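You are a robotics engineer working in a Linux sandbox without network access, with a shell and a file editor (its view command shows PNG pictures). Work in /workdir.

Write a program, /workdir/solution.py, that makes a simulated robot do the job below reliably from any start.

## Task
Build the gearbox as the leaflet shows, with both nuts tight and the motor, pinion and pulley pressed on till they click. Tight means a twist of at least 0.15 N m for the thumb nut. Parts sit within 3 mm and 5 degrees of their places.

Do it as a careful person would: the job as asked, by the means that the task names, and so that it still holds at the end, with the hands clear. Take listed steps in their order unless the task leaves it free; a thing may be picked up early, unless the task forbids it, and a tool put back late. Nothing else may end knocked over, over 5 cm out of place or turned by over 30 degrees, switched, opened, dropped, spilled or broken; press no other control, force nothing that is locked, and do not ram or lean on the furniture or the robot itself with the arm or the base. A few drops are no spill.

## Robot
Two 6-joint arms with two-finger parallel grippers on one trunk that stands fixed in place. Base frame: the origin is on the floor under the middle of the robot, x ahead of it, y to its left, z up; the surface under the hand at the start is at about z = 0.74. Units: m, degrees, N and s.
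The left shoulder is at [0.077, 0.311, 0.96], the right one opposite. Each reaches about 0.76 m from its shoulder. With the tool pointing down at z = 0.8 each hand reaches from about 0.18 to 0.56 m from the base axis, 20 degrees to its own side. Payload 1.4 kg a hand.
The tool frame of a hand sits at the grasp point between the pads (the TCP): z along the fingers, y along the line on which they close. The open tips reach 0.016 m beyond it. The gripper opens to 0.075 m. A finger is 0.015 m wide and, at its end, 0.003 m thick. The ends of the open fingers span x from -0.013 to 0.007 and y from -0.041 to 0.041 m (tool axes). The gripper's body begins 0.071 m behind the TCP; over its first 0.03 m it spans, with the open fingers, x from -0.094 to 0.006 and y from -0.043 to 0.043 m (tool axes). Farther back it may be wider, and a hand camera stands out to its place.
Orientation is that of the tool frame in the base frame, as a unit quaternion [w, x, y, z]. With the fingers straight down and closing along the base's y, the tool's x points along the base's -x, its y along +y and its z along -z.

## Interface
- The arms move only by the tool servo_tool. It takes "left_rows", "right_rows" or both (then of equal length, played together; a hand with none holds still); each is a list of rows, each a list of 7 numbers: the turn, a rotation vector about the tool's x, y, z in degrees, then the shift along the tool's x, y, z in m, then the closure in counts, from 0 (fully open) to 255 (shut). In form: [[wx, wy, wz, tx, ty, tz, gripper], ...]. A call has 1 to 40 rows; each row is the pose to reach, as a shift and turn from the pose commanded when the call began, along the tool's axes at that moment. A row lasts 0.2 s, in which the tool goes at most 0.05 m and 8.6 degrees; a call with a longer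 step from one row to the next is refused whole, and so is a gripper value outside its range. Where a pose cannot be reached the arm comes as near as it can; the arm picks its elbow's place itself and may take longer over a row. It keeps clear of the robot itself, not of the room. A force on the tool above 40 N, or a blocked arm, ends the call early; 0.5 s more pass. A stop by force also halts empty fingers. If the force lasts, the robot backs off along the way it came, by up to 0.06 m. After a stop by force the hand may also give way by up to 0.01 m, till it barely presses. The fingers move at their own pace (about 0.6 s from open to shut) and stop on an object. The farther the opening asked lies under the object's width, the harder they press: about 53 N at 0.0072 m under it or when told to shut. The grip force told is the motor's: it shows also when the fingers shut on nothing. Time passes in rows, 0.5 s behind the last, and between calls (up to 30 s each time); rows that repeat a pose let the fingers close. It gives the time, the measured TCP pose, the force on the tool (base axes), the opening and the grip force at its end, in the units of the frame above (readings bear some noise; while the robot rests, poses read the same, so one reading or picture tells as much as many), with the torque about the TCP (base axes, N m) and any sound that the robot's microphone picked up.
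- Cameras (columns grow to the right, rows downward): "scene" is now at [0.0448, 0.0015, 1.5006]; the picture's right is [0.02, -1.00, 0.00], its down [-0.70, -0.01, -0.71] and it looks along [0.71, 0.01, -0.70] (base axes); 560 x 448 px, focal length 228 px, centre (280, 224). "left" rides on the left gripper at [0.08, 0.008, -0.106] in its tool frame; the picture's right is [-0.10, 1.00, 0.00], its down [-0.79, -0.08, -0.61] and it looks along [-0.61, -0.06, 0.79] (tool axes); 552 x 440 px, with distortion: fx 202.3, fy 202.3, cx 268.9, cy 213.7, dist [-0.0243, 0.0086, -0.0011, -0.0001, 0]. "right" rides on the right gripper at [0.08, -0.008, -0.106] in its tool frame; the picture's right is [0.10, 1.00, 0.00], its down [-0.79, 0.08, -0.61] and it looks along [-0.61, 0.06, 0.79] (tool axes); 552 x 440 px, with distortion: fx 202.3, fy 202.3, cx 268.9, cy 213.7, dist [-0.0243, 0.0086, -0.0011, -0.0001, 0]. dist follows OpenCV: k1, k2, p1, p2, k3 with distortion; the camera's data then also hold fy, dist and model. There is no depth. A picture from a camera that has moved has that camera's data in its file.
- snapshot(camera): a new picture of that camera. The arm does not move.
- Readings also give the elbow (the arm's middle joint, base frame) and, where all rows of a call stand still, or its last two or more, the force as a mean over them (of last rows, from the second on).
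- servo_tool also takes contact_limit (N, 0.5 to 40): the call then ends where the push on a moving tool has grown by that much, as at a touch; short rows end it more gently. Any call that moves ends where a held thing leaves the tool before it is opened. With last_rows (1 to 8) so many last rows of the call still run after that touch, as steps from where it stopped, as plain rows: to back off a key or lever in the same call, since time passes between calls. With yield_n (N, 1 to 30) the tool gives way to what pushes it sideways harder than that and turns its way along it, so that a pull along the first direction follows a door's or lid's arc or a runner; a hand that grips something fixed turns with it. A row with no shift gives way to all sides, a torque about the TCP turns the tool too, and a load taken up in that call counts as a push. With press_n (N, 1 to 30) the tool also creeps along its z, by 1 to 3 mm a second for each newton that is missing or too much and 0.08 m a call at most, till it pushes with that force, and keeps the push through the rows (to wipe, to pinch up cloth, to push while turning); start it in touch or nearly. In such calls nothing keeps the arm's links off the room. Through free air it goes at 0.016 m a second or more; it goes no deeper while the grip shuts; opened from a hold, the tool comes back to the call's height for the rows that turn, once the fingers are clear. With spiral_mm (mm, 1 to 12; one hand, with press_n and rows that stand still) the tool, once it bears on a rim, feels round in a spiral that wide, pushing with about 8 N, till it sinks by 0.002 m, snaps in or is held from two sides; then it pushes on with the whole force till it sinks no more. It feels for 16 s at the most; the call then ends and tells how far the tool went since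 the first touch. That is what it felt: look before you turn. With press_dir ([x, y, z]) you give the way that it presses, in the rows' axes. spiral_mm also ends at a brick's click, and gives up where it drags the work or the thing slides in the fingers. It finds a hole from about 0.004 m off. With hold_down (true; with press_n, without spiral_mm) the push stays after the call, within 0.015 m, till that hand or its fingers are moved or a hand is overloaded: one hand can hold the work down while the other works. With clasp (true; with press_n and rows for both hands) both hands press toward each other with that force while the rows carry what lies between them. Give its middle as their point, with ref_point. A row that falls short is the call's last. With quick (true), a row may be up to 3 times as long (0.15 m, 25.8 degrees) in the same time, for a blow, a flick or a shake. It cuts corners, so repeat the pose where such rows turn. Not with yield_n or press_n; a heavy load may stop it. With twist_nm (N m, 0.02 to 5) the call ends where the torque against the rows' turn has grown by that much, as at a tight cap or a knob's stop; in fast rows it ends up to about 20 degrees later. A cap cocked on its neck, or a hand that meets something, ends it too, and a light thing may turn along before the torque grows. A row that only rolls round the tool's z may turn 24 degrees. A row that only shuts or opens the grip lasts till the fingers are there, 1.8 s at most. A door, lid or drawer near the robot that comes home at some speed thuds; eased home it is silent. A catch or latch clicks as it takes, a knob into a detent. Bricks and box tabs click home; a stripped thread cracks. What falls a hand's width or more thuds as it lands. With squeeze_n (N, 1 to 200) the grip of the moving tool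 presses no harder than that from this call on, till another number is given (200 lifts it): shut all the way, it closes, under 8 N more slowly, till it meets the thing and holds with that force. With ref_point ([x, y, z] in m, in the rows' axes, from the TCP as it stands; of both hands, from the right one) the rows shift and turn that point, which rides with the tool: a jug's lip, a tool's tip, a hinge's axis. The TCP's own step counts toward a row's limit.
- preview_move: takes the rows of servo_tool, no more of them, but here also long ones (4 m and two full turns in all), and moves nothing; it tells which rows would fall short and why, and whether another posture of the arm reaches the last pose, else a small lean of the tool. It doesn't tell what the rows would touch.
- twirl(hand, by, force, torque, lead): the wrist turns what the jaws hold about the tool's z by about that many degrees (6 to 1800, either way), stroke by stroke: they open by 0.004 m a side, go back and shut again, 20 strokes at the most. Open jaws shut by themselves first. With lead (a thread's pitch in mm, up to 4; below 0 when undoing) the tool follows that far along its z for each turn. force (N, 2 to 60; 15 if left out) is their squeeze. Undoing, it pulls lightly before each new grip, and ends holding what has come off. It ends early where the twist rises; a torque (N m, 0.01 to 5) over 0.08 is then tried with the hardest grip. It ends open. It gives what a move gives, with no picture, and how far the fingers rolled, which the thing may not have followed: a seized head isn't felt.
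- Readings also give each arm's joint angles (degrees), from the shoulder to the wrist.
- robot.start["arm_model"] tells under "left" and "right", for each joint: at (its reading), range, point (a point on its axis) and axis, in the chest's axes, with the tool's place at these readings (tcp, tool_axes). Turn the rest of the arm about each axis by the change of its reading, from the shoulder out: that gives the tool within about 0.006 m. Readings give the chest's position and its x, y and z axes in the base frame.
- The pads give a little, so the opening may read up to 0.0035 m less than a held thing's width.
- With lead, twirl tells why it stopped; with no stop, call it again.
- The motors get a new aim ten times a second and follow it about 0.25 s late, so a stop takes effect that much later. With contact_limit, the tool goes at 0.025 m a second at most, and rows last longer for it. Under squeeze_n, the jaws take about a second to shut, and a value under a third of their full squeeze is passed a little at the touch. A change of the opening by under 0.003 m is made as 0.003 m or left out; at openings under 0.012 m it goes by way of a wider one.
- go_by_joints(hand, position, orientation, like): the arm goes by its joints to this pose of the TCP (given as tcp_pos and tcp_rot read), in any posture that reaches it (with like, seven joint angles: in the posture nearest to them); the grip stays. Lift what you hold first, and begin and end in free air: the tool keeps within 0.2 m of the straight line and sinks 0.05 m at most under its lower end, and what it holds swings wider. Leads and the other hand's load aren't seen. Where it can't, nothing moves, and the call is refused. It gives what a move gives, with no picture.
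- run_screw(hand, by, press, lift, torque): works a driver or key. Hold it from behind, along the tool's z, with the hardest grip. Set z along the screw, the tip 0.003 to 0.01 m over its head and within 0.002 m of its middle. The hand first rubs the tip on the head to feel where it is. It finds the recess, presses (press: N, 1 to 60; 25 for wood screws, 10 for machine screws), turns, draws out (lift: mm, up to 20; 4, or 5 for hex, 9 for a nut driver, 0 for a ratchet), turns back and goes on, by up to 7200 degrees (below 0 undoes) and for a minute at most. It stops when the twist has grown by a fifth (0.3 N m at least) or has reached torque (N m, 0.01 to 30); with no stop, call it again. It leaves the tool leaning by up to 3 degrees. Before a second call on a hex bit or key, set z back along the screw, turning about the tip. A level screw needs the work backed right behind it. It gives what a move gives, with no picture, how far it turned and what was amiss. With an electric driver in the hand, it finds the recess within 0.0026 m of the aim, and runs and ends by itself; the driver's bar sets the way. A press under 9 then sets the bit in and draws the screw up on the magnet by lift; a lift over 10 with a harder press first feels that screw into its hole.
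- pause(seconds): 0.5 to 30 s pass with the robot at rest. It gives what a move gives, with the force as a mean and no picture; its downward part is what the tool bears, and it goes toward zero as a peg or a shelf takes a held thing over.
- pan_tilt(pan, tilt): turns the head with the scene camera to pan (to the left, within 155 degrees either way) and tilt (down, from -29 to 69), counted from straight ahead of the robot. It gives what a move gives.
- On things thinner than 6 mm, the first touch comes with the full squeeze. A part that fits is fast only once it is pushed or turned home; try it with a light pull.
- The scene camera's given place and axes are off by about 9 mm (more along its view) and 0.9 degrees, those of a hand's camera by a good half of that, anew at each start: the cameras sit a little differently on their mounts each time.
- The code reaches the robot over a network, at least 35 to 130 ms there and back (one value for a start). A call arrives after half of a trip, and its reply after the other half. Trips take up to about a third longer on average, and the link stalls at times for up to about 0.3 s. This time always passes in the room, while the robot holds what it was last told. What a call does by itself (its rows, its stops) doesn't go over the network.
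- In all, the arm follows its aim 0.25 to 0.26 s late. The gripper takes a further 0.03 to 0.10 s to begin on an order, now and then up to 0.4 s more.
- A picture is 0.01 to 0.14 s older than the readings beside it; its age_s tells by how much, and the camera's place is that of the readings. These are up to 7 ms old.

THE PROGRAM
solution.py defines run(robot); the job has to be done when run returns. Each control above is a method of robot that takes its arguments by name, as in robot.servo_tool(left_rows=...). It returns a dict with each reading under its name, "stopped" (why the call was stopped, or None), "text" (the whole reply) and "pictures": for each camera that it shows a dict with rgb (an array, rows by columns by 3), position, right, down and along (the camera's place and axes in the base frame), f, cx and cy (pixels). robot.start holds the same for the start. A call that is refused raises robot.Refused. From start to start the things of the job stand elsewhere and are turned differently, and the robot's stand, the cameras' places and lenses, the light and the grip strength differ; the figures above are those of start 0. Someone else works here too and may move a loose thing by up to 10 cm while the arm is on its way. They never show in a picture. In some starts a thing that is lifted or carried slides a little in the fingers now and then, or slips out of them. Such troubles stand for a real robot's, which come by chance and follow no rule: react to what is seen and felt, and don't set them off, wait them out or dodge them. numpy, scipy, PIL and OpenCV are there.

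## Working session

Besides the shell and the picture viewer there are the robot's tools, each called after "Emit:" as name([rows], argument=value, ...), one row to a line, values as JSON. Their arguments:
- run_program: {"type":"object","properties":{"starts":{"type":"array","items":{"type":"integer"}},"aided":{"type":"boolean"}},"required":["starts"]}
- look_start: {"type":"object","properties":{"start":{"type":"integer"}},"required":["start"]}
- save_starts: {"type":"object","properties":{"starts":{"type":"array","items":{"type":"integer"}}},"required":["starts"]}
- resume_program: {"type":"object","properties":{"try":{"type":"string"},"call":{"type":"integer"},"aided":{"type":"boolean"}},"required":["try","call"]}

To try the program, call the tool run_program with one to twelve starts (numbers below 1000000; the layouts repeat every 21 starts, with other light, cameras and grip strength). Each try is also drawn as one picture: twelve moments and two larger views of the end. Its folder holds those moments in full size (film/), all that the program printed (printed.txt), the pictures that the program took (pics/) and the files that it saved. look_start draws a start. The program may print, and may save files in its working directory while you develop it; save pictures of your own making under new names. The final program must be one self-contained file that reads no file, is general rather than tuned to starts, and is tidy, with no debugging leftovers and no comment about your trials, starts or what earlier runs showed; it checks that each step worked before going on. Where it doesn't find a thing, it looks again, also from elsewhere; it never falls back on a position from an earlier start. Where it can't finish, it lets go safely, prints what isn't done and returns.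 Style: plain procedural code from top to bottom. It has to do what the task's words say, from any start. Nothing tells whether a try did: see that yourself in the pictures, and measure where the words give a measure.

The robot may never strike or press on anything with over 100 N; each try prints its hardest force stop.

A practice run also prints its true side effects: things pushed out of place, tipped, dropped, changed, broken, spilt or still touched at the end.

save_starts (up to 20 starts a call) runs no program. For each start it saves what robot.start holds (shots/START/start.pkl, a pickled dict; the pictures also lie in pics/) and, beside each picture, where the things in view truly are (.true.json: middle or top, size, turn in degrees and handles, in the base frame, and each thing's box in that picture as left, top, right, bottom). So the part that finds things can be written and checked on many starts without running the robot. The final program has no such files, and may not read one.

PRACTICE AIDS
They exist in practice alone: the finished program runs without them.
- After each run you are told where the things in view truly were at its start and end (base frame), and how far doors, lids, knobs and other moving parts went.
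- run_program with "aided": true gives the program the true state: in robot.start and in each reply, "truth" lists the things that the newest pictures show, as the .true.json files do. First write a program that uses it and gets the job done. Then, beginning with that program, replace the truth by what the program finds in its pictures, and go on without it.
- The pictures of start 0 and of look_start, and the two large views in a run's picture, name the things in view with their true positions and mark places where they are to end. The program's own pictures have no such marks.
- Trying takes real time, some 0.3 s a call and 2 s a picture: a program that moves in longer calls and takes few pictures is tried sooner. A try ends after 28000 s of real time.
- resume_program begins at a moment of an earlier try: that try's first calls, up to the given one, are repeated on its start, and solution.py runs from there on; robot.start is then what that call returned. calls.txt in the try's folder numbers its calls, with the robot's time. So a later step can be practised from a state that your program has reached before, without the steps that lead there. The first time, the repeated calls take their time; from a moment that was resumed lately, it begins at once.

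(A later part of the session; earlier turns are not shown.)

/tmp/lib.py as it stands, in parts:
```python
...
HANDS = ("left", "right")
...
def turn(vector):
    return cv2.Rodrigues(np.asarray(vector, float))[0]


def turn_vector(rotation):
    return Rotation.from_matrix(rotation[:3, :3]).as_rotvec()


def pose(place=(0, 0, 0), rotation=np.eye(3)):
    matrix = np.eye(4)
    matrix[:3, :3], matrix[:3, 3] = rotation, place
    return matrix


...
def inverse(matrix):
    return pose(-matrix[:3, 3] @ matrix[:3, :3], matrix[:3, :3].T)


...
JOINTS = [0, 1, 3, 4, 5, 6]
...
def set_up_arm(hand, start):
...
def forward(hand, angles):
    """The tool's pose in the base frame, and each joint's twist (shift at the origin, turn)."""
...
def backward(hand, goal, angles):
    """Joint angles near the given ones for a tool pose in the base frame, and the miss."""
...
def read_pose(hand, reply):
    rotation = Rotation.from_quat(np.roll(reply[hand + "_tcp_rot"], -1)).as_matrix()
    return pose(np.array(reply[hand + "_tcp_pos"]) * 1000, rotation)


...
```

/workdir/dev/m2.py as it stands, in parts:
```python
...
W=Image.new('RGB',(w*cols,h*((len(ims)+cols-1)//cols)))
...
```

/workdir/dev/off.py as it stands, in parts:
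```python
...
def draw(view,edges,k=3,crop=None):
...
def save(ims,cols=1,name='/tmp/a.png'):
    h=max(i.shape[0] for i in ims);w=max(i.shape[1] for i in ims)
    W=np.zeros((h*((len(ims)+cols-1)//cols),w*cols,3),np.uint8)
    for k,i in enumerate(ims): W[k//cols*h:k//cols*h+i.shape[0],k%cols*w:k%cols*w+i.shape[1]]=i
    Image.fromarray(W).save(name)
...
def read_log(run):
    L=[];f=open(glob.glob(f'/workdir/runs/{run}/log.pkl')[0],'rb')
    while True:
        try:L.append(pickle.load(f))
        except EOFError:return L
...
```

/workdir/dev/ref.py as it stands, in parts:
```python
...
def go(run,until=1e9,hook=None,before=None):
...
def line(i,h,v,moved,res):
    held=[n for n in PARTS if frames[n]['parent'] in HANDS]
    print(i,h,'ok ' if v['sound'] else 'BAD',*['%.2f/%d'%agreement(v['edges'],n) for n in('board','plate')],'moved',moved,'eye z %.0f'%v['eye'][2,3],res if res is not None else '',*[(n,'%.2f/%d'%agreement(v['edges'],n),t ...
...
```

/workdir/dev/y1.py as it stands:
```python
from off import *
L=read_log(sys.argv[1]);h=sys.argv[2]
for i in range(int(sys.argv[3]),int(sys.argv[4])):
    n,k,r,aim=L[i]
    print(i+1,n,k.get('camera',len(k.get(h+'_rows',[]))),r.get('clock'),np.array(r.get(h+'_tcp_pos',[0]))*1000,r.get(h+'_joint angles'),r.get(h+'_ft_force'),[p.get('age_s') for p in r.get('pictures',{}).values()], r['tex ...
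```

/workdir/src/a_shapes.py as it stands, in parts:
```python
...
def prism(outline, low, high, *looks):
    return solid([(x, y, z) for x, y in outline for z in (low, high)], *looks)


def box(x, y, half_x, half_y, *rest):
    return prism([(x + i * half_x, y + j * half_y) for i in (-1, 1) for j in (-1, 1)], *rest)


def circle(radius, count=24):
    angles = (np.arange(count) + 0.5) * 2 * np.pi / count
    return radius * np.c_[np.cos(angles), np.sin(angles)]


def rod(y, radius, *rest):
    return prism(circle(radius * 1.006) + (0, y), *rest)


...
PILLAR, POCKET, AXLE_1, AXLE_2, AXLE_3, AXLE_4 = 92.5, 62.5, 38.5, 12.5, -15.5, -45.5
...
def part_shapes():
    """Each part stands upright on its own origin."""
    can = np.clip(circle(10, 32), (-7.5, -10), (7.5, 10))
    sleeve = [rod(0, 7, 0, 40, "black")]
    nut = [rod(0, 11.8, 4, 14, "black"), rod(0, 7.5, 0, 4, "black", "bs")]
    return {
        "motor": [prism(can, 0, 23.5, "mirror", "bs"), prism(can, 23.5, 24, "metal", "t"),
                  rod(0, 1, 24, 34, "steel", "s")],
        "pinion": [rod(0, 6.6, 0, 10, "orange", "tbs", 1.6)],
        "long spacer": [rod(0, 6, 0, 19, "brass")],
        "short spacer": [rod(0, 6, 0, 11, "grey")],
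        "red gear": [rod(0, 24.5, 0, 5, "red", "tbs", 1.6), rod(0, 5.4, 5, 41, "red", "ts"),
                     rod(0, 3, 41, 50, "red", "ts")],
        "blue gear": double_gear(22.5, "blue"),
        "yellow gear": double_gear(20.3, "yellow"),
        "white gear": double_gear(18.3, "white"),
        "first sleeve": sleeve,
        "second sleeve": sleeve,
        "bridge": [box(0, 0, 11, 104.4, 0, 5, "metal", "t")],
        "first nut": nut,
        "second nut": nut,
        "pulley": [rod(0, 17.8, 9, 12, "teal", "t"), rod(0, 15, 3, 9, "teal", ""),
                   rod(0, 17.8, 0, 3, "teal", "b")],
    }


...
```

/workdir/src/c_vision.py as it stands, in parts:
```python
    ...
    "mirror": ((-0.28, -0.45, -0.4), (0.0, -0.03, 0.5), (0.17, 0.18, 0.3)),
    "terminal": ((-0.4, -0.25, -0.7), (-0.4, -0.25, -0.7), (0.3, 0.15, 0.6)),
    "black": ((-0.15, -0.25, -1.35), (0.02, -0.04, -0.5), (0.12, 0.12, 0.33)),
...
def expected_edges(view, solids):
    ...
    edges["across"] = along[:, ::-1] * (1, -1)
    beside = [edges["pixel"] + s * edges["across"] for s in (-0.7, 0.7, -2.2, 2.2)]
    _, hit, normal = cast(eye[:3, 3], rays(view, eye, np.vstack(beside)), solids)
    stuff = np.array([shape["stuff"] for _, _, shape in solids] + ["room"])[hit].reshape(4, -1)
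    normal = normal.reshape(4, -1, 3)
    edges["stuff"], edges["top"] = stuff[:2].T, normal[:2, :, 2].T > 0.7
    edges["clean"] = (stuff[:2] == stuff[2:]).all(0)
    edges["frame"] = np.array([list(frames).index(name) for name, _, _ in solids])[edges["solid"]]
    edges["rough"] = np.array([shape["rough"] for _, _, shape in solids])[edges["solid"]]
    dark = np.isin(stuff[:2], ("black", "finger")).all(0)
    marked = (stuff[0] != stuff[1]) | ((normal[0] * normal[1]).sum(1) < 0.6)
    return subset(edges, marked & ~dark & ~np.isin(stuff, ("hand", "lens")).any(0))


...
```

View /tmp/a.png

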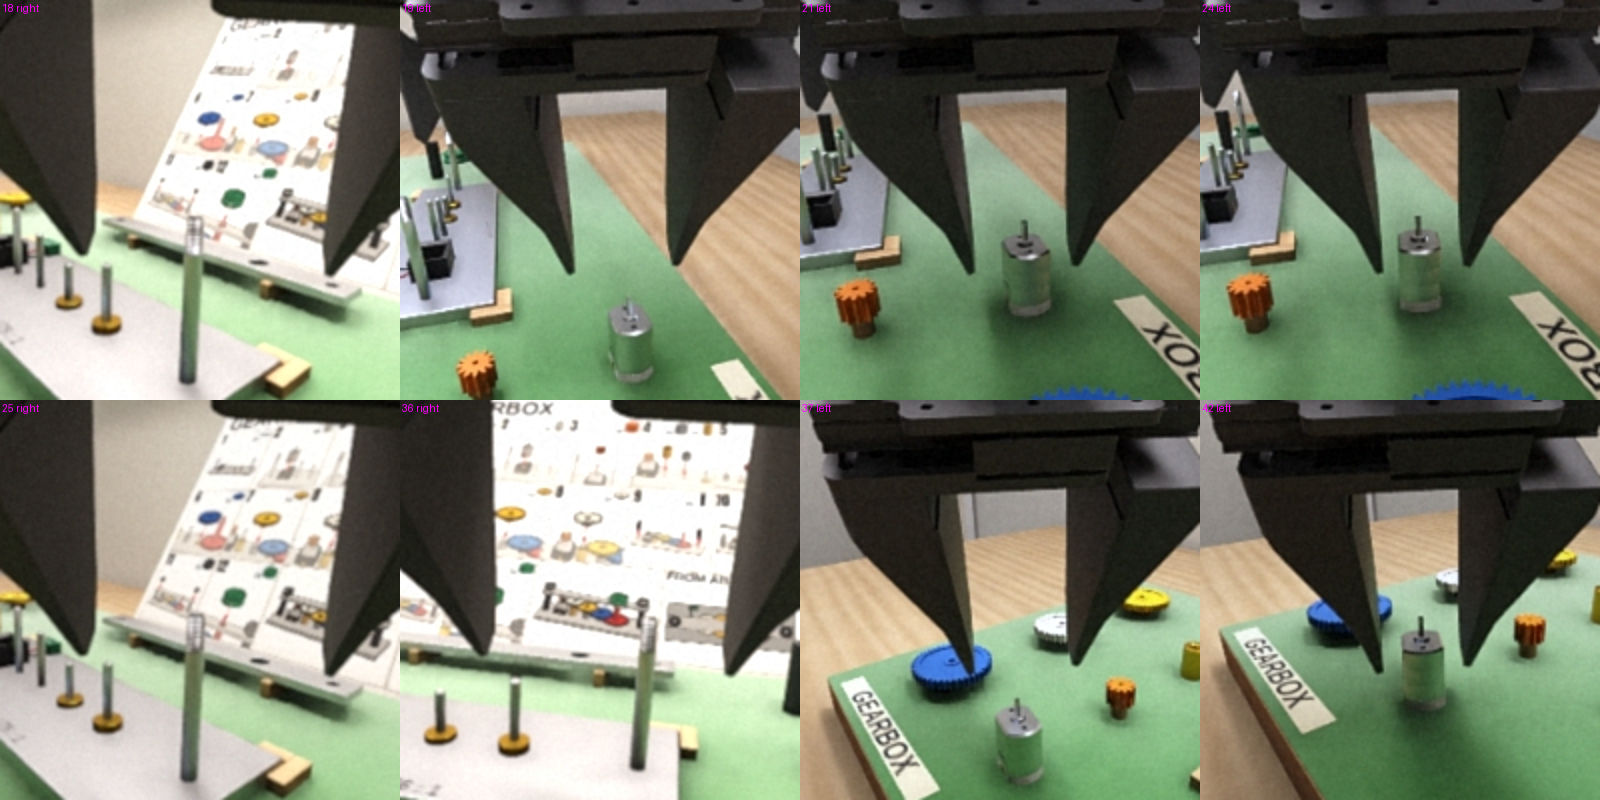

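```bash
cd /workdir; for k in 3 4 9 11; do echo == $k; grep -E "=====|press|HEARD|STOP" runs/012_start$k/dev.txt | grep -vE "gear|spacer|nut"| sed -E 's/  +/ /g; s/ M \[[^]]*\]//; s/^\[[^]]*\]//' | cut -c1-130 ; done; python3 - <<'E'
import os;os.environ['SRC']='a-b'
import sys;sys.path.insert(0,'/workdir/dev')
from off import *
L=read_log('012_start9');print(L[55][2]['text'][:300],[l for l in L[55][2]['text'].split('\n') if 'right_ft' in l]);print(np.array(L[55][1]['right_rows'])*(1,1,1,1000,1000,1000,1))
E
```

```text
== 3
 ===== pulley right 31 29.999999999999996 30
 press 7 [-0.88 0.09 -0.47] F [-0.1, 0.2, 5.4] lead [-0.04 2.39 1.86 3.06 -0.02 -0.15] gap 35.0 55.8
 press 11 [-1.29 -0.7 -2. ] F [-2.4, -0.6, 9.5] lead [0.05 3.77 2.74 5.04 0.12 0. ] gap 35.0 56.3
 HEARD snap
 press 15 [-2.87 -1.47 -5.19] F [-4.5, -2.7, 12.9] lead [ 0.03 5.09 3.41 7.1 0.04 -0.18] gap 35.0 56.1
== 4
 ===== motor left 26 -20.0 2.5
 press 7 [-0.63 1.14 0.73] F [-3.1, 0.5, 5.7] lead [ 0.03 2.38 1.94 1.74 -0.13 0.19] gap 18.4 57.9
 press 11 [-1.13 1.23 -0.26] F [3.0, -1.8, 10.7] lead [ 0.02 3.88 2.5 3.5 -0.19 0.18] gap 18.4 58.5
 HEARD snap
 press 15 [-2.99 1.42 -2.35] F [-2.5, 1.6, 13.9] lead [-0.04 5.08 3.46 4.66 -0.26 0.1 ] gap 18.4 58.4
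 ===== pinion left 26 -20.0 -30
 press 7 [-0.69 1.55 0.26] F [0.2, -0.6, 7.4] lead [ 0.01 2.77 0.92 3.01 -0.11 -0.08] gap 9.8 58.3
 press 11 [-1.13 2. -0.73] F [1.1, -0.2, 11.2] lead [ 0. 4.14 1.77 4.57 -0.11 -0.09] gap 9.8 58.4
 HEARD snap
 press 15 [-1.91 3. -2.74] F [1.1, -0.9, 12.3] lead [ 0.09 5.48 2.44 6.27 0.06 -0.01] gap 9.8 58.2
 ===== pulley right 36 29.999999999999996 30
 press 7 [-1.21 -0.95 -0.07] F [1.8, 2.2, 6.6] lead [ 0.04 2.69 1.81 4.14 0.24 -0.07] gap 34.8 57.9
 press 11 [-2.52 -2.23 -1.78] F [-2.8, -1.4, 9.8] lead [ 0.08 4.2 2.64 6.55 0.21 -0.06] gap 34.8 57.5
 press 15 [-4. -2.25 -3.6 ] F [-0.5, -0.3, 13.0] lead [-0.05 5.56 3.71 8.82 -0.03 -0.17] gap 34.8 58.0
 HEARD snap
 STOP stopped in row 2 (right hand): the arm was blocked; the commanded pose is now the measured one []
 press 19 [-0.19 0.57 0.18] F [0.1, -0.4, 1.9] lead [0. 0. 0. 0. 0. 0.] gap 34.8 58.1
== 9
 ===== pulley right 36 29.999999999999996 30
 press 7 [-1.49 -0.03 -0.4 ] F [3.1, 1.2, 6.7] lead [-0.1 2.57 1.89 3.86 -0.2 -0.03] gap 35.0 56.7
 press 11 [-2.01 -0.3 -1.69] F [0.7, 0.4, 11.7] lead [-0.13 4.03 2.78 6.47 -0.3 -0.03] gap 35.0 57.4
 press 15 [-3.51 -1.96 -3.72] F [-3.5, -1.2, 13.9] lead [ 0. 5.6 3.41 9. -0.12 0.13] gap 35.0 57.0
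 STOP stopped in row 2 (right hand): the arm was blocked; the commanded pose is now the measured one []
 press 19 [0.56 1.37 1.59] F [-2.4, -0.9, 1.9] lead [0. 0. 0. 0. 0. 0.] gap 35.0 57.6
== 11
 ===== motor left 26 -10.0 -2.5
 press 7 [-1.51 0.52 0.92] F [-0.8, 1.2, 6.7] lead [ 0.03 2.88 0.94 2.56 -0.16 -0.03] gap 18.2 60.4
 press 11 [-2.37 0.23 -0.08] F [-2.7, 0.9, 8.8] lead [-0.03 4.3 1.65 4.06 -0.32 -0.09] gap 18.2 59.7
 press 15 [-3.03 -0.51 -1.18] F [3.2, -1.0, 14.7] lead [-0.08 5.66 2.45 5.56 -0.34 -0.06] gap 18.2 59.9
 press 19 [-5.04 0.64 -2.26] F [-1.3, 1.0, 18.7] lead [-0.06 6.92 3.56 6.3 -0.52 0.03] gap 18.2 60.1
 press 23 [-6.94 2.31 -4.94] F [-1.6, -0.5, 20.8] lead [ 0.03 8.34 3.94 7.87 -0.68 -0.02] gap 18.2 60.3
 HEARD snap
 press 27 [-8.31 1.64 -7.03] F [1.1, -0.6, 26.2] lead [-0.06 9.51 4.9 9.15 -0.76 -0.03] gap 18.2 60.3
 ===== pinion left 26 -20.0 -30
 press 7 [-0.01 1.24 -0.07] F [0.6, 0.7, 6.8] lead [0.06 2.35 1.68 2.44 0.13 0.15] gap 9.9 59.3
 press 11 [-0.84 1.85 -1.17] F [-3.9, 1.9, 10.9] lead [0.12 3.61 2.75 3.64 0.28 0.17] gap 9.9 60.3
 HEARD snap
 press 15 [-2.13 1.57 -3.15] F [1.7, -0.8, 14.2] lead [-0.01 5.16 2.99 5.74 0.2 0.07] gap 9.9 59.4
 ===== pulley right 36 29.999999999999996 30
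 press 7 [-0.85 -1.65 -0.66] F [-6.0, -3.8, 5.5] lead [0.09 2.52 2.1 3.73 0.01 0.03] gap 35.0 59.9
 press 11 [-2.52 -1.07 -1.67] F [0.3, 1.0, 10.0] lead [-0.04 4.07 2.95 6.25 0. 0.01] gap 35.0 60.4
 press 15 [-4.01 -2.17 -3.57] F [1.3, 0.8, 14.0] lead [0.02 5.68 3.5 8.98 0.1 0.1 ] gap 35.0 60.0
 STOP stopped in row 2 (right hand): the arm was blocked; the commanded pose is now the measured one []
 press 19 [0.97 0.14 1.47] F [-0.5, 1.1, 2.3] lead [0. 0. 0. 0. 0. 0.] gap 35.0 59.2
clock: 92.8
left_tcp_pos: [0.4933, 0.1426, 0.8436]
left_tcp_rot: [0.363, -0.023, 0.931, 0.005]
left_ft_force: [-0.1, 1.1, 0.0]
left_moment: [0.01, 0.02, 0.01]
left_finger_gap: 0.0749
left_finger_force: 0.1
left_joint angles: [24.4, 25.7, 0.0, 113.2, 1.7, 107.6, 20.9]
left_elbow: [0.1821, 0.2449, 1.1 ['right_ft_force: [-2.4, -0.9, 1.9]']
[[  0.28   5.07   0.34  26.95  -2.08   9.21 255.  ]
 [  0.28   5.07   0.34  26.95  -2.08   9.21 255.  ]]
```

```bash
cd /workdir/dev; cat > y5.py <<'E'
from off import *
out=[]
for run in sorted(os.listdir('/workdir/runs')):
    if not os.path.exists(f'/workdir/runs/{run}/log.pkl'): continue
    L=read_log(run);st=L[0][2]
    if len(L[0])<4: continue
    for h in HANDS:set_up_arm(h,st)
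    for i,(n,k,r,aim) in enumerate(L):
        if n!='servo_tool': continue
        for h in HANDS:
            if h+'_rows' not in k or aim.get(h) is None: continue
            w=k[h+'_rows'][-1];T=forward(h,aim[h])[0]@pose(np.array(w[3:6])*1000,turn(np.radians(w[:3])));q=backward(h,T,aim[h])[0]
            bl='blocked' in str(r['stopped']);rr=r
            if bl: rr=[x for x in L[:i] if x[0]=='servo_tool'][-1][2]
            M=read_pose(h,rr);got=backward(h,M,np.radians(rr[h+'_joint angles'])[JOINTS])[0]
            d=np.linalg.norm(T[:3,3]-M[:3,3])
            if bl or d>65 and not r['stopped']: out.append((d,run,i+1,'BLOCKED' if bl else 'ok','%.1f deg'%np.degrees(np.linalg.norm(turn_vector(T@inverse(M)))),np.degrees(q-got),rr[h+'_ft_force'],str(r['stopped'])[:18]))
for o in sorted(out,key=lambda o:o[0]): print('%.0f'%o[0],*o[1:])
E
SRC=a-b python3 y5.py | tail -32
```

```text
Traceback (most recent call last):
  File "/workdir/dev/y5.py", line 7, in <module>
    for h in HANDS:set_up_arm(h,st)
                   ~~~~~~~~~~^^^^^^
  File "/tmp/lib.py", line 217, in set_up_arm
    model = start["arm_model"][hand]
            ~~~~~^^^^^^^^^^^^^
TypeError: tuple indices must be integers or slices, not str
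```

```bash
cd /workdir/dev; sed -i 's/if len(L\[0\])<4: continue/if len(L[0])<4 or not isinstance(st,dict) or not isinstance(L[0][3],dict): continue/' y5.py; SRC=a-b python3 y5.py | tail -32
```

```text
81 012_start11 243 ok 13.3 deg [-0.04  4.07  2.95  6.25  0.    0.01] [0.3, 1.0, 10.0] None
83 011_start1 76 ok 13.9 deg [ 0.04  5.13  2.6   6.19  0.96 -0.15] [1.6, -0.8, 13.9] None
83 012_start4 36 ok 13.2 deg [-0.04  5.08  3.46  4.66 -0.26  0.1 ] [-2.5, 1.6, 13.9] None
83 012_start2 84 ok 13.9 deg [0.51 3.95 2.52 6.71 1.16 1.22] [0.6, -1.3, 9.8] None
83 012_start11 71 ok 13.9 deg [-0.01  5.16  2.99  5.74  0.2   0.07] [1.7, -0.8, 14.2] None
84 012_start11 41 ok 13.7 deg [-0.08  5.66  2.45  5.56 -0.34 -0.06] [3.2, -1.0, 14.7] None
84 012_start4 62 ok 14.2 deg [ 0.09  5.48  2.44  6.27  0.06 -0.01] [1.1, -0.9, 12.3] None
90 011_start1 40 ok 14.8 deg [-0.05  4.88  3.41  6.46 -1.2  -0.18] [0.2, -0.4, 12.8] None
91 009_start1 98 ok 14.9 deg [-0.06  4.69  3.69  6.49 -0.57  0.07] [-0.5, 0.3, 18.1] None
95 012_start3 58 ok 15.6 deg [ 0.03  5.09  3.41  7.1   0.04 -0.18] [-4.5, -2.7, 12.9] None
95 012_start5 83 ok 14.6 deg [ 0.12  6.22  4.27  4.14 -0.97  0.27] [-2.9, 0.7, 18.1] None
97 009_start1 47 ok 15.5 deg [-0.16  6.11  3.59  5.82 -0.96 -0.02] [-2.5, -0.1, 16.5] None
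97 012_start5 121 ok 17.3 deg [ 0.15  5.57  3.05  8.73 -0.2   0.32] [2.8, -0.9, 14.1] None
104 012_start11 42 ok 16.8 deg [-0.06  6.92  3.56  6.3  -0.52  0.03] [-1.3, 1.0, 18.7] None
106 012_start9 55 ok 18.0 deg [ 0.    5.6   3.41  9.   -0.12  0.13] [-3.5, -1.2, 13.9] None
107 012_start4 231 ok 18.1 deg [-0.05  5.56  3.71  8.82 -0.03 -0.17] [-0.5, -0.3, 13.0] None
108 012_start11 244 ok 18.2 deg [0.02 5.68 3.5  8.98 0.1  0.1 ] [1.3, 0.8, 14.0] None
112 009_start1 99 ok 18.9 deg [-0.03  6.07  3.97  8.9  -0.62  0.38] [-1.3, -0.2, 20.4] None
116 012_start5 84 ok 18.4 deg [-0.01  7.77  4.62  6.04 -1.33  0.37] [-1.5, 0.4, 21.2] None
116 009_start1 48 ok 18.7 deg [-0.05  7.4   4.47  6.8  -1.1   0.05] [-2.9, 0.9, 20.3] None
122 012_start11 43 ok 20.2 deg [ 0.03  8.34  3.94  7.87 -0.68 -0.02] [-1.6, -0.5, 20.8] None
122 012_start5 122 BLOCKED 21.9 deg [ 0.15  7.08  3.99 10.81 -0.25  0.32] [2.8, -0.9, 14.1] stopped in row 2 (
133 009_start1 49 ok 21.4 deg [-0.04  8.49  5.41  7.48 -1.16  0.06] [-1.3, 1.2, 23.6] None
134 012_start9 56 BLOCKED 23.1 deg [ 0.01  7.14  4.41 11.55 -0.12  0.13] [-3.5, -1.2, 13.9] stopped in row 2 (
134 012_start5 85 ok 21.5 deg [ 0.15  8.65  6.14  6.73 -1.75  0.37] [-2.2, 0.4, 25.5] None
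136 012_start4 232 BLOCKED 23.2 deg [-0.04  7.11  4.71 11.39 -0.05 -0.17] [-0.5, -0.3, 13.0] stopped in row 2 (
136 009_start1 100 BLOCKED 23.2 deg [-0.03  7.46  4.84 10.92 -0.87  0.38] [-1.3, -0.2, 20.4] stopped in row 2 (
136 012_start11 245 BLOCKED 23.3 deg [ 0.03  7.22  4.5  11.57  0.08  0.1 ] [1.3, 0.8, 14.0] stopped in row 2 (
142 012_start11 44 ok 23.6 deg [-0.06  9.51  4.9   9.15 -0.76 -0.03] [1.1, -0.6, 26.2] None
147 009_start1 50 ok 23.6 deg [-0.07  9.17  6.24  8.2  -1.35 -0.01] [-1.8, -0.3, 25.7] None
156 012_start5 86 BLOCKED 25.7 deg [ 0.15 10.16  7.04  8.45 -1.98  0.36] [-2.2, 0.4, 25.5] stopped in row 2 (
169 009_start1 51 BLOCKED 27.2 deg [-0.06 10.89  7.17  9.13 -1.69  0.04] [-1.8, -0.3, 25.7] stopped in row 2 (
```

```bash
cd /workdir; sed -n '/===== bridge/,$p' runs/012_start7/dev.txt | grep -v watch | sed -E 's/  +/ /g' | cut -c1-230 | head -20; sed -n '/===== long spacer/,$p' runs/012_start5/dev.txt | grep -v watch | sed -E 's/  +/ /g' | cut -c1-230| head -16; cd dev; SRC=a-b python3 y1.py 012_start7 left 74 80 | cut -c1-150;  SRC=a-b python3 y1.py 012_start5 left 144 149| cut -c1-150; python3 m2.py 012_start7 3 1 None 80 81 97; cp /tmp/a.png /tmp/b.png;  python3 m2.py 012_start5 3 1 None 149 150 164; python3 -c "
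from PIL import Image
a,b=Image.open('/tmp/b.png'),Image.open('/tmp/a.png');W=Image.new('RGB',(a.width,a.height*2));W.paste(a,(0,0));W.paste(b,(0,a.height));W.save('/tmp/a.png')"
```

```text
[69 114 429] ===== bridge left 45 -89.99999999999999 -90
[75 126 452] settle [ 0.18 0.1 -1.1 ]
[75 126 452] pick [99.99 2.53 9.8 ] off [-0.18 -0.1 1.1 ]
[76 127 458] gap 20.9 58.2
[79 129 478] STOP stopped in row 5 (left hand): the held thing left the tool; the commanded pose is now the measured one []
[79 131 478] FAILURE the left arm was stopped (stopped in row 5 (left hand): the held thing left the tool; the commanded pose is now the measured one)
[80 131 480] unseen left [('bridge', 0.12, 119.0)]
[81 131 482] [{'name': 'bridge bar', 'centre': [0.611, 0.031, 0.767], 'size': [0.209, 0.022, 0.005], 'yaw': -91.0, 'tilt': 180, 'foot_top_z': [0.765, 0.77]}]
[91 147 514] look failed right 0 [0.38 0.18] [225. 56.]
[91 147 514] look failed right 1 [0.44 0.16] [222. 51.]
[91 147 517] search bridge [54. 8. 10.] -0.0 0.4598190922550136
[91 147 517] ===== bridge left 45 -90.0 -90
[95 158 539] unseen left [('bridge', 0.07, 202.0)]
[95 158 539] refit left bridge [ 0.25 201. ] [ 6.31 -0.17 -0.08]
[95 158 540] refit left bridge [ 0.45 198. ] [7.12 3.13 0.05]
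[97 161 549] unseen left [('bridge', 0.27, 217.0)]
[97 161 550] refit left bridge [ 0.32 221. ] [ 0.19 2.95 -0.02]
[97 161 550] refit left bridge [ 0.4 221. ] [4.72 2.95 0.01]
[97 161 550] FAILURE the bridge is not where it was
[99 161 556] [{'name': 'bridge bar', 'centre': [0.611, 0.031, 0.767], 'size': [0.209, 0.022, 0.005], 'yaw': -91.0, 'tilt': 180, 'foot_top_z': [0.765, 0.77]}]
[137 208 1324] ===== long spacer left 36 -19.999999999999996 0
[142 220 1344] unseen right [('motor', 0.06, 31.0), ('pinion', 0.08, 25.0)]
[143 220 1346] unseen left [('pinion', 0.17, 30.0)]
[145 223 1352] unseen left [('pinion', 0.32, 31.0)]
[145 223 1352] settle [ 0.22 -0.3 0.03]
[145 223 1352] pick [ 25.03 165.11 0. ] off [-0.22 0.3 -0.03]
[146 224 1359] gap 10.200000000000001 52.6
[148 226 1379] HEARD thud
[148 226 1379] STOP stopped in row 8 (left hand): the held thing left the tool; the commanded pose is now the measured one []
[148 229 1379] FAILURE the left arm was stopped (stopped in row 8 (left hand): the held thing left the tool; the commanded pose is now the measured one)
[149 229 1380] unseen left [('motor', 0.21, 43.0), ('pinion', 0.03, 33.0), ('long spacer', 0.0, 35.0)]
[150 229 1383] unseen right [('motor', 0.13, 31.0), ('pinion', 0.12, 24.0)]
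[150 229 1383] [{'name': 'long spacer', 'centre': [0.538, 0.143, 0.771], 'size': [0.012, 0.012, 0.019], 'yaw': -103.0, 'tilt': 90, 'foot_top_z': [0.763, 0.778]}]
[156 238 1399] unseen right [('motor', 0.3, 23.0), ('pinion', 0.15, 20.0)]
[158 241 1405] unseen left [('motor', 0.32, 25.0), ('pinion', 0.23, 31.0)]
[160 244 1411] search long spacer [-14. 119. 0.] -0.0 0.4887967132088196
75 snapshot left None [0] None None [0.03] 
76 servo_tool 2 127.3 [644.2  34.7 795.5] [18.2, 70.3, 0.0, 46.9, 25.9, 52.4, -66.2] [-8.4, 1.6, 2.6] [] clock: 127.3
77 servo_tool 6 129.1 [640.6  36.9 809.2] [18.1, 69.2, 0.0, 45.2, 30.2, 52.3, -66.2] [-0.6, 0.1, -2.6] [] clock: 129.1
78 snapshot left None [0] None None [0.049] 
79 servo_tool 9 131.3 [607.4  36.  870.3] [19.3, 53.7, 0.0, 61.6, 27.8, 53.1, -65.1] [0.2, 0.1, 0.6] [] clock: 131.3
80 snapshot left None [0] None None [0.041] 
145 snapshot left None [0] None None [0.043] 
146 servo_tool 2 224.5 [570.4 194.8 779.4] [10.2, 49.0, 0.0, 84.4, 16.5, 84.5, -3.9] [-0.8, -0.7, 2.1] [] clock: 224.5
147 servo_tool 6 226.4 [570.3 194.6 800.9] [10.2, 46.7, 0.0, 83.0, 20.3, 84.4, -3.9] [3.2, -0.4, -3.2] [] clock: 226.4
148 servo_tool 11 229.0 [549.6 101.1 862.8] [24.0, 43.4, 0.0, 74.0, 33.2, 100.9, 19.3] [1.0, -0.2, 0.1] [] clock: 229.0
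149 snapshot left None [0] None None [0.04] 
```

View /tmp/a.png

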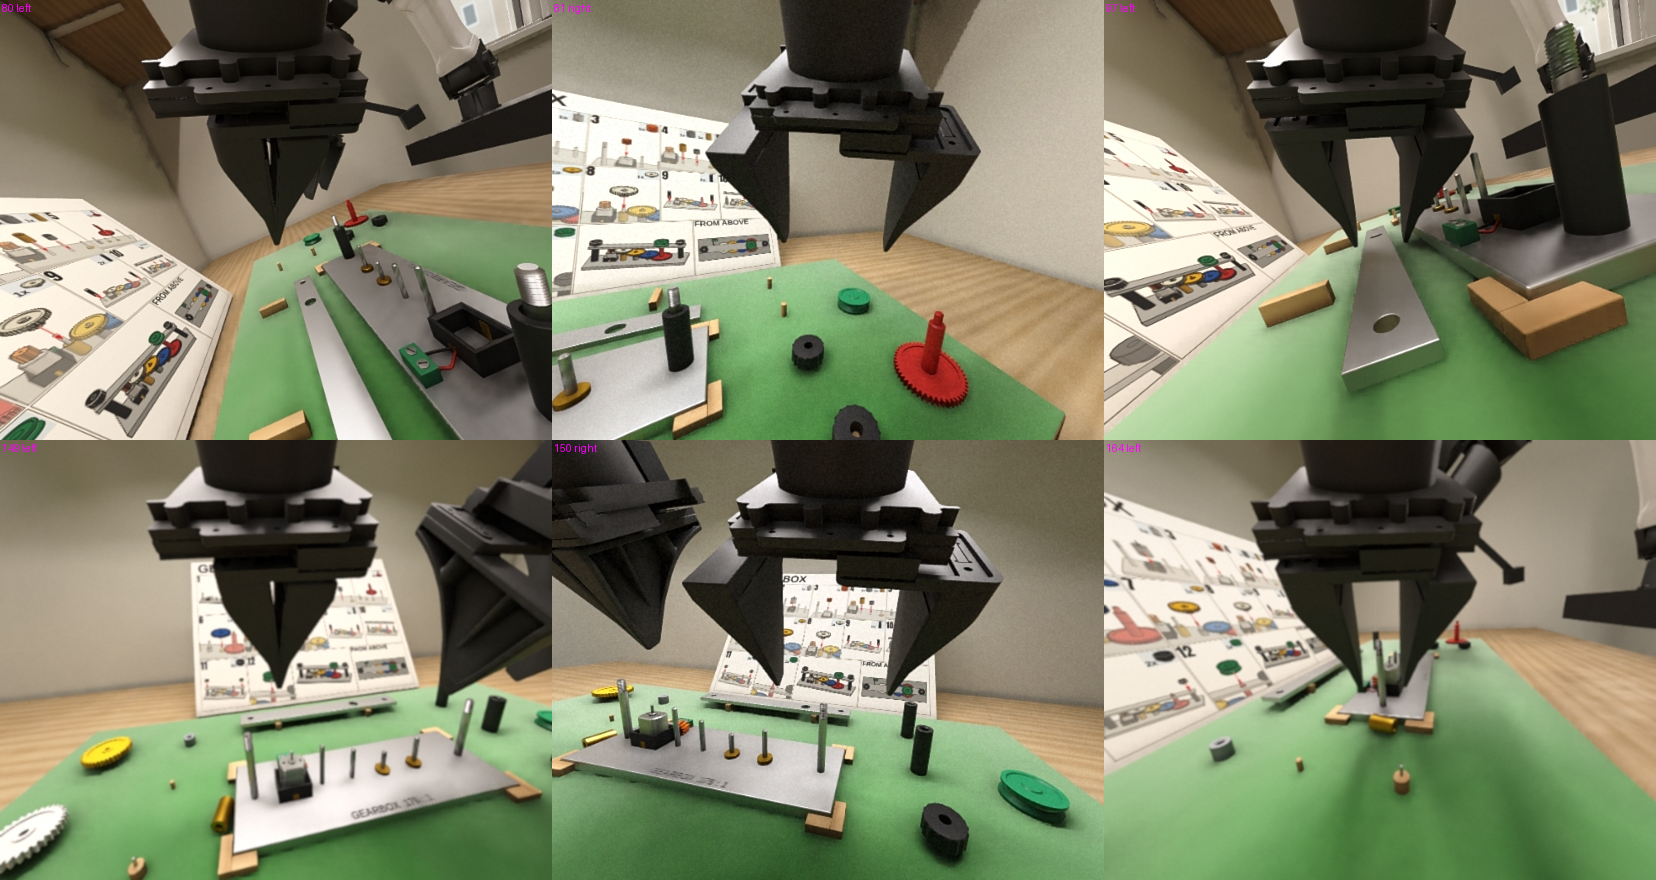

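```bash
cd /workdir; sed -n '/===== bridge/,/LEFT bridge/p' runs/012_start1/dev.txt | grep -v watch | sed -E 's/  +/ /g; s/ M \[[^]]*\]//; s/lead \[[^]]*\]//' | cut -c1-190 | head -40; cat > dev/y6.py <<'E'
# where did the truth of resting things jump?
from off import *
for run in sys.argv[1:]:
    L=read_log(run);last={};out=[]
    for i,(n,k,r,_) in enumerate(L):
        for t in r.get('truth',[]):
            c=np.array(t['centre'])*1000
            if t['name'] in('thumb nut','pillar sleeve'): continue
            if t['name'] in last and np.abs(c-last[t['name']]).max()>4 and c[2]<800 and abs(c[2]-last[t['name']][2])<12 and abs(c[0]-545)>5: out.append((i+1,t['name'],(last[t['name']]-(550,25,765)).round().tolist(),(c-(550,25,765)).round().tolist()))
            last[t['name']]=c
    print(run,out)
print(sorted(last))
E
cd dev; SRC=a-b python3 y6.py 012_start{0,1,2,3,4,5,6,7,8,9,10,11} | cut -c1-500
```

```text
[64 110 463] ===== bridge left 45 -89.99999999999999 -90
[70 121 489] unseen left [('bridge', 0.2, 209.0)]
[70 121 489] refit left bridge [ 0.22 209. ] [ 0.36 0.05 -0.01]
[70 121 489] refit left bridge [ 0.22 209. ] [ 0.36 0.05 -0.01]
[70 121 489] FAILURE the bridge is not where it was
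[72 121 496] [{'name': 'bridge bar', 'centre': [0.651, 0.027, 0.777], 'size': [0.209, 0.022, 0.005], 'yaw': -89.0, 'tilt': 0, 'foot_top_z': [0.775, 0.78]}]
[80 138 531] search bridge [104. 4. 10.] -0.0 0.4180175405408821
[80 138 531] ===== bridge left 45 -89.99999999999999 -90
[86 152 560] refit left bridge [ 0.46 210. ] [0.18 0.05 0.01]
[86 152 560] settle [-1.85 1.25 -4.31]
[87 155 570] settle [ 0.61 0.25 -0.64]
[87 155 570] pick [101.94 2.45 9.89] off [-0.61 -0.25 0.64]
[88 156 582] gap 21.0 51.7
[93 161 614] held [1, 1] [-0.05 4.48 15.91] tilt [-0.06 0.02] yaw 0.4 in hand [ 4.47 -0.83 13.76] 44.6 err [ 0.65 0.06 -0.59] tilt 0 yaw -90.0
[93 161 614] settle [ 0.12 -4.46 4.09]
[94 163 625] settle [ 2.81 -2.29 3.83]
[95 165 631] settle [ 0.34 1.01 -0.6 ]
[97 168 639] down [ 0.15 -0.57 9.66] F [1.8, 0.0, 1.2]  gap 21.0 51.9
[98 170 652] seat [-0.6 0.48 -0.5 ] F [3.4, 0.0, 1.4]  gap 21.0 51.9
[101 171 673] held [1, 1] [-0.28 0.18 -0.09] tilt [-0.07 0.08] yaw -0.1 in hand [ 4.35 -0.86 13.81] 44.2 err [ 0.41 -0.24 -0.59] tilt 0 yaw -90.0
[104 175 692] unseen left [('first sleeve', 0.25, 12.0)]
[105 175 695] LEFT bridge [1, 1] [-0.58 0.29 0.02] [-0. -0.04] clicks 0 err [ 0.1 -0.14 0.52] tilt 0 yaw -90.0
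012_start0 [(69, 'bridge bar', [96.0, 3.0, 12.0], [91.0, 2.0, 12.0])]
012_start1 []
012_start2 []
012_start3 []
012_start4 []
012_start5 []
012_start6 [(74, 'bridge bar', [97.0, 1.0, 13.0], [91.0, -1.0, 22.0])]
012_start7 [(77, 'bridge bar', [99.0, 3.0, 13.0], [94.0, 5.0, 24.0])]
012_start8 []
012_start9 []
012_start10 []
012_start11 []
['blue double gear', 'bridge bar', 'gearbox board', 'gearbox leaflet', 'gearbox motor', 'gearbox plate', 'long spacer', 'output pulley', 'pinion gear', 'red output gear', 'short spacer', 'white double gear', 'yellow double gear']
```

```bash
cd /workdir; cp -r src /tmp/src_012; cp -r src dev/src_012; python3 - <<'E'
import re
def sub(f,a,b,n=1):
    s=open('src/'+f).read();assert s.count(a)>=1,(f,a);open('src/'+f,'w').write(s.replace(a,b) if n==0 else s.replace(a,b,n))
# shapes
sub('a_shapes.py','''    can = np.clip(circle(10, 32), (-7.5, -10), (7.5, 10))''','''    can = np.clip(circle(10, 32), (-10, -7.5), (10, 7.5))''')
sub('a_shapes.py','''prism(can, 23.5, 24, "metal", "t")''','''prism(can, 23.5, 24, "chrome", "t")''')
sub('a_shapes.py','''        "bridge": [box(0, 0, 11, 104.4, 0, 5, "metal", "t")],''','''        "bridge": [box(0, 0, 11, 104.4, 0, 5, "metal", "t"), *holes],''')
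sub('a_shapes.py','''    return {
        "motor"''','''    holes = [rod(y, radius, 4.9, 5.05, "hole", "t") for y, radius in ((PILLAR, 3.6), (-PILLAR, 3.6), (AXLE_4, 6))]
    return {
        "motor"''')
sub('c_vision.py','''    "terminal":''','''    "chrome": ((-0.1, -0.2, -0.1), (0.02, -0.04, 0.1), (0.08, 0.09, 0.6)),
    "hole": ((-0.1, -0.2, -0.4), (-0.1, -0.2, -0.4), (0.25, 0.25, 0.6)),
    "terminal":''')
sub('c_vision.py','''    edges["rough"] = np.array([shape["rough"] for _, _, shape in solids])[edges["solid"]]
''','''    rough = np.array([shape["rough"] for _, _, shape in solids])[edges["solid"]]
    edges["rough"] = np.hypot(rough, 60 / np.linalg.norm(edges["point"] - eye[:3, 3], axis=1))
''')
E
cat > dev/y7.py <<'E'
# y7.py RUN idx:crop ... draws the re-filtered looks
from ref import *
run=sys.argv[1];cols=int(sys.argv[2]);k=int(sys.argv[3]);want={int(a.split(':')[0]):eval(a.split(':')[1]) for a in sys.argv[4:]};ims=[]
def hook(i,h,v,moved,res):
    if i in want: line(i,h,v,moved,res);ims.append(draw(v,v['edges'],k,want[i]))
go(run,max(want),hook);save(ims,cols)
E
cd dev; OMP_NUM_THREADS=1 python3 y7.py 012_start8 2 4 '75:(170,190,390,400)' '85:(170,190,390,400)' '86:(170,190,390,400)' '99:(170,190,390,400)'; grep -n "===== bridge" -A12 ../runs/012_start8/dev.txt | cut -c1-100
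```

```text
75 left ok  0.77/236 0.79/415 moved [-0.24  0.02 -0.49] eye z 61 1
85 left ok  0.92/259 0.64/185 moved [ 0.18  2.66 -0.74] eye z 100 1 ('bridge', '0.89/218', 'err [ 0.6  -0.07 -0.15] tilt 1 yaw -90.0')
86 right ok  0.85/231 0.89/87 moved [ 0.13 -0.27 -0.23] eye z 135 1 ('bridge', '0.91/55', 'err [ 0.64 -0.03 -0.01] tilt 1 yaw -90.0')
99 right ok  0.86/245 0.47/88 moved [-0.18 -0.02 -0.05] eye z 134 1 ('bridge', '0.98/57', 'err [ 0.57 -0.   -0.25] tilt 1 yaw -90.0')
50:[70 114 479] ===== bridge left 45 -89.99999999999999 -90
51-[72 124 496]    watch (array([ -40.  , -188.51,  109.97]), np.float64(-35.0))
52-[77 130 511]    settle [-0.44 -0.25 -2.01]
53-[78 132 521]    settle [-0.06 -0.27 -1.86]
54-[79 134 534]    settle [-3.25  1.4  -1.07]
55-[80 135 551]    settle [1.03 1.05 0.25]
56-[80 135 551] pick [100.     2.43   9.83] off [-1.03 -1.05 -0.25]
57-[81 136 561] gap 20.9 58.9
58-[84 141 579]    watch (array([ -40.  , -188.51,  109.97]), np.float64(-35.0))
59-[86 141 582]    held [1, 1] [ 0.9   4.28 20.46] tilt [ 0.49 -0.62] yaw 0.4 in hand [ 3.46 -0.72 1
60-[86 141 582]    settle [-0.94 -4.12 -0.58]
61-[87 143 588]    settle [ 1.83 -0.87  3.87]
62-[88 145 595]    settle [ 2.03 -0.31  3.  ]
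```

```bash
cd /workdir; ls; ls src dev; wc -l src/*; cat dev/build.sh
```

```text
__pycache__
dev
pics
runs
shots
solution.py
src
start0
dev:
ba.pkl
ba.py
build.sh
common.py
e1.py
e2.py
e3.py
e4.py
hooks.py
kin.py
lib0.py
lib1.py
m2.py
mock.py
model0.py
mont.py
off.py
rec.py
ref.py
replay.py
src_012
surveys.pkl
t1.py
t2.py
t3.py
t4.py
t5.py
t6.py
t7.py
tints.pkl
u1.py
u2.py
u3.py
u4.py
u5.py
u6.py
u7.py
u8.py
v1.py
v2.py
v3.py
v4.py
v5.py
v6.pkl
v6.py
vis.py
w1.py
w2.py
w3.py
w4.py
w5.py
w6.py
w7.py
x1.py
x2.py
x3.py
x4.py
x5.py
x6.py
y1.py
y2.py
y3.py
y4.py
y5.py
y6.py
y7.py

src:
a_shapes.py
b_state.py
c_vision.py
d_motion.py
e_search.py
f_plan.py
g_skills.py
h_parts.py
i_run.py
  208 src/a_shapes.py
  212 src/b_state.py
  271 src/c_vision.py
  150 src/d_motion.py
  137 src/e_search.py
  135 src/f_plan.py
  165 src/g_skills.py
  190 src/h_parts.py
   19 src/i_run.py
 1487 total
#!/bin/sh
# build.sh [experiment]
cd /workdir
if [ -n "$1" ]; then cat src/[a-z]_*.py dev/hooks.py dev/common.py dev/$1.py > solution.py; else cat src/[a-z]_*.py > solution.py; fi
python3 -m py_compile solution.py && wc -l solution.py
```

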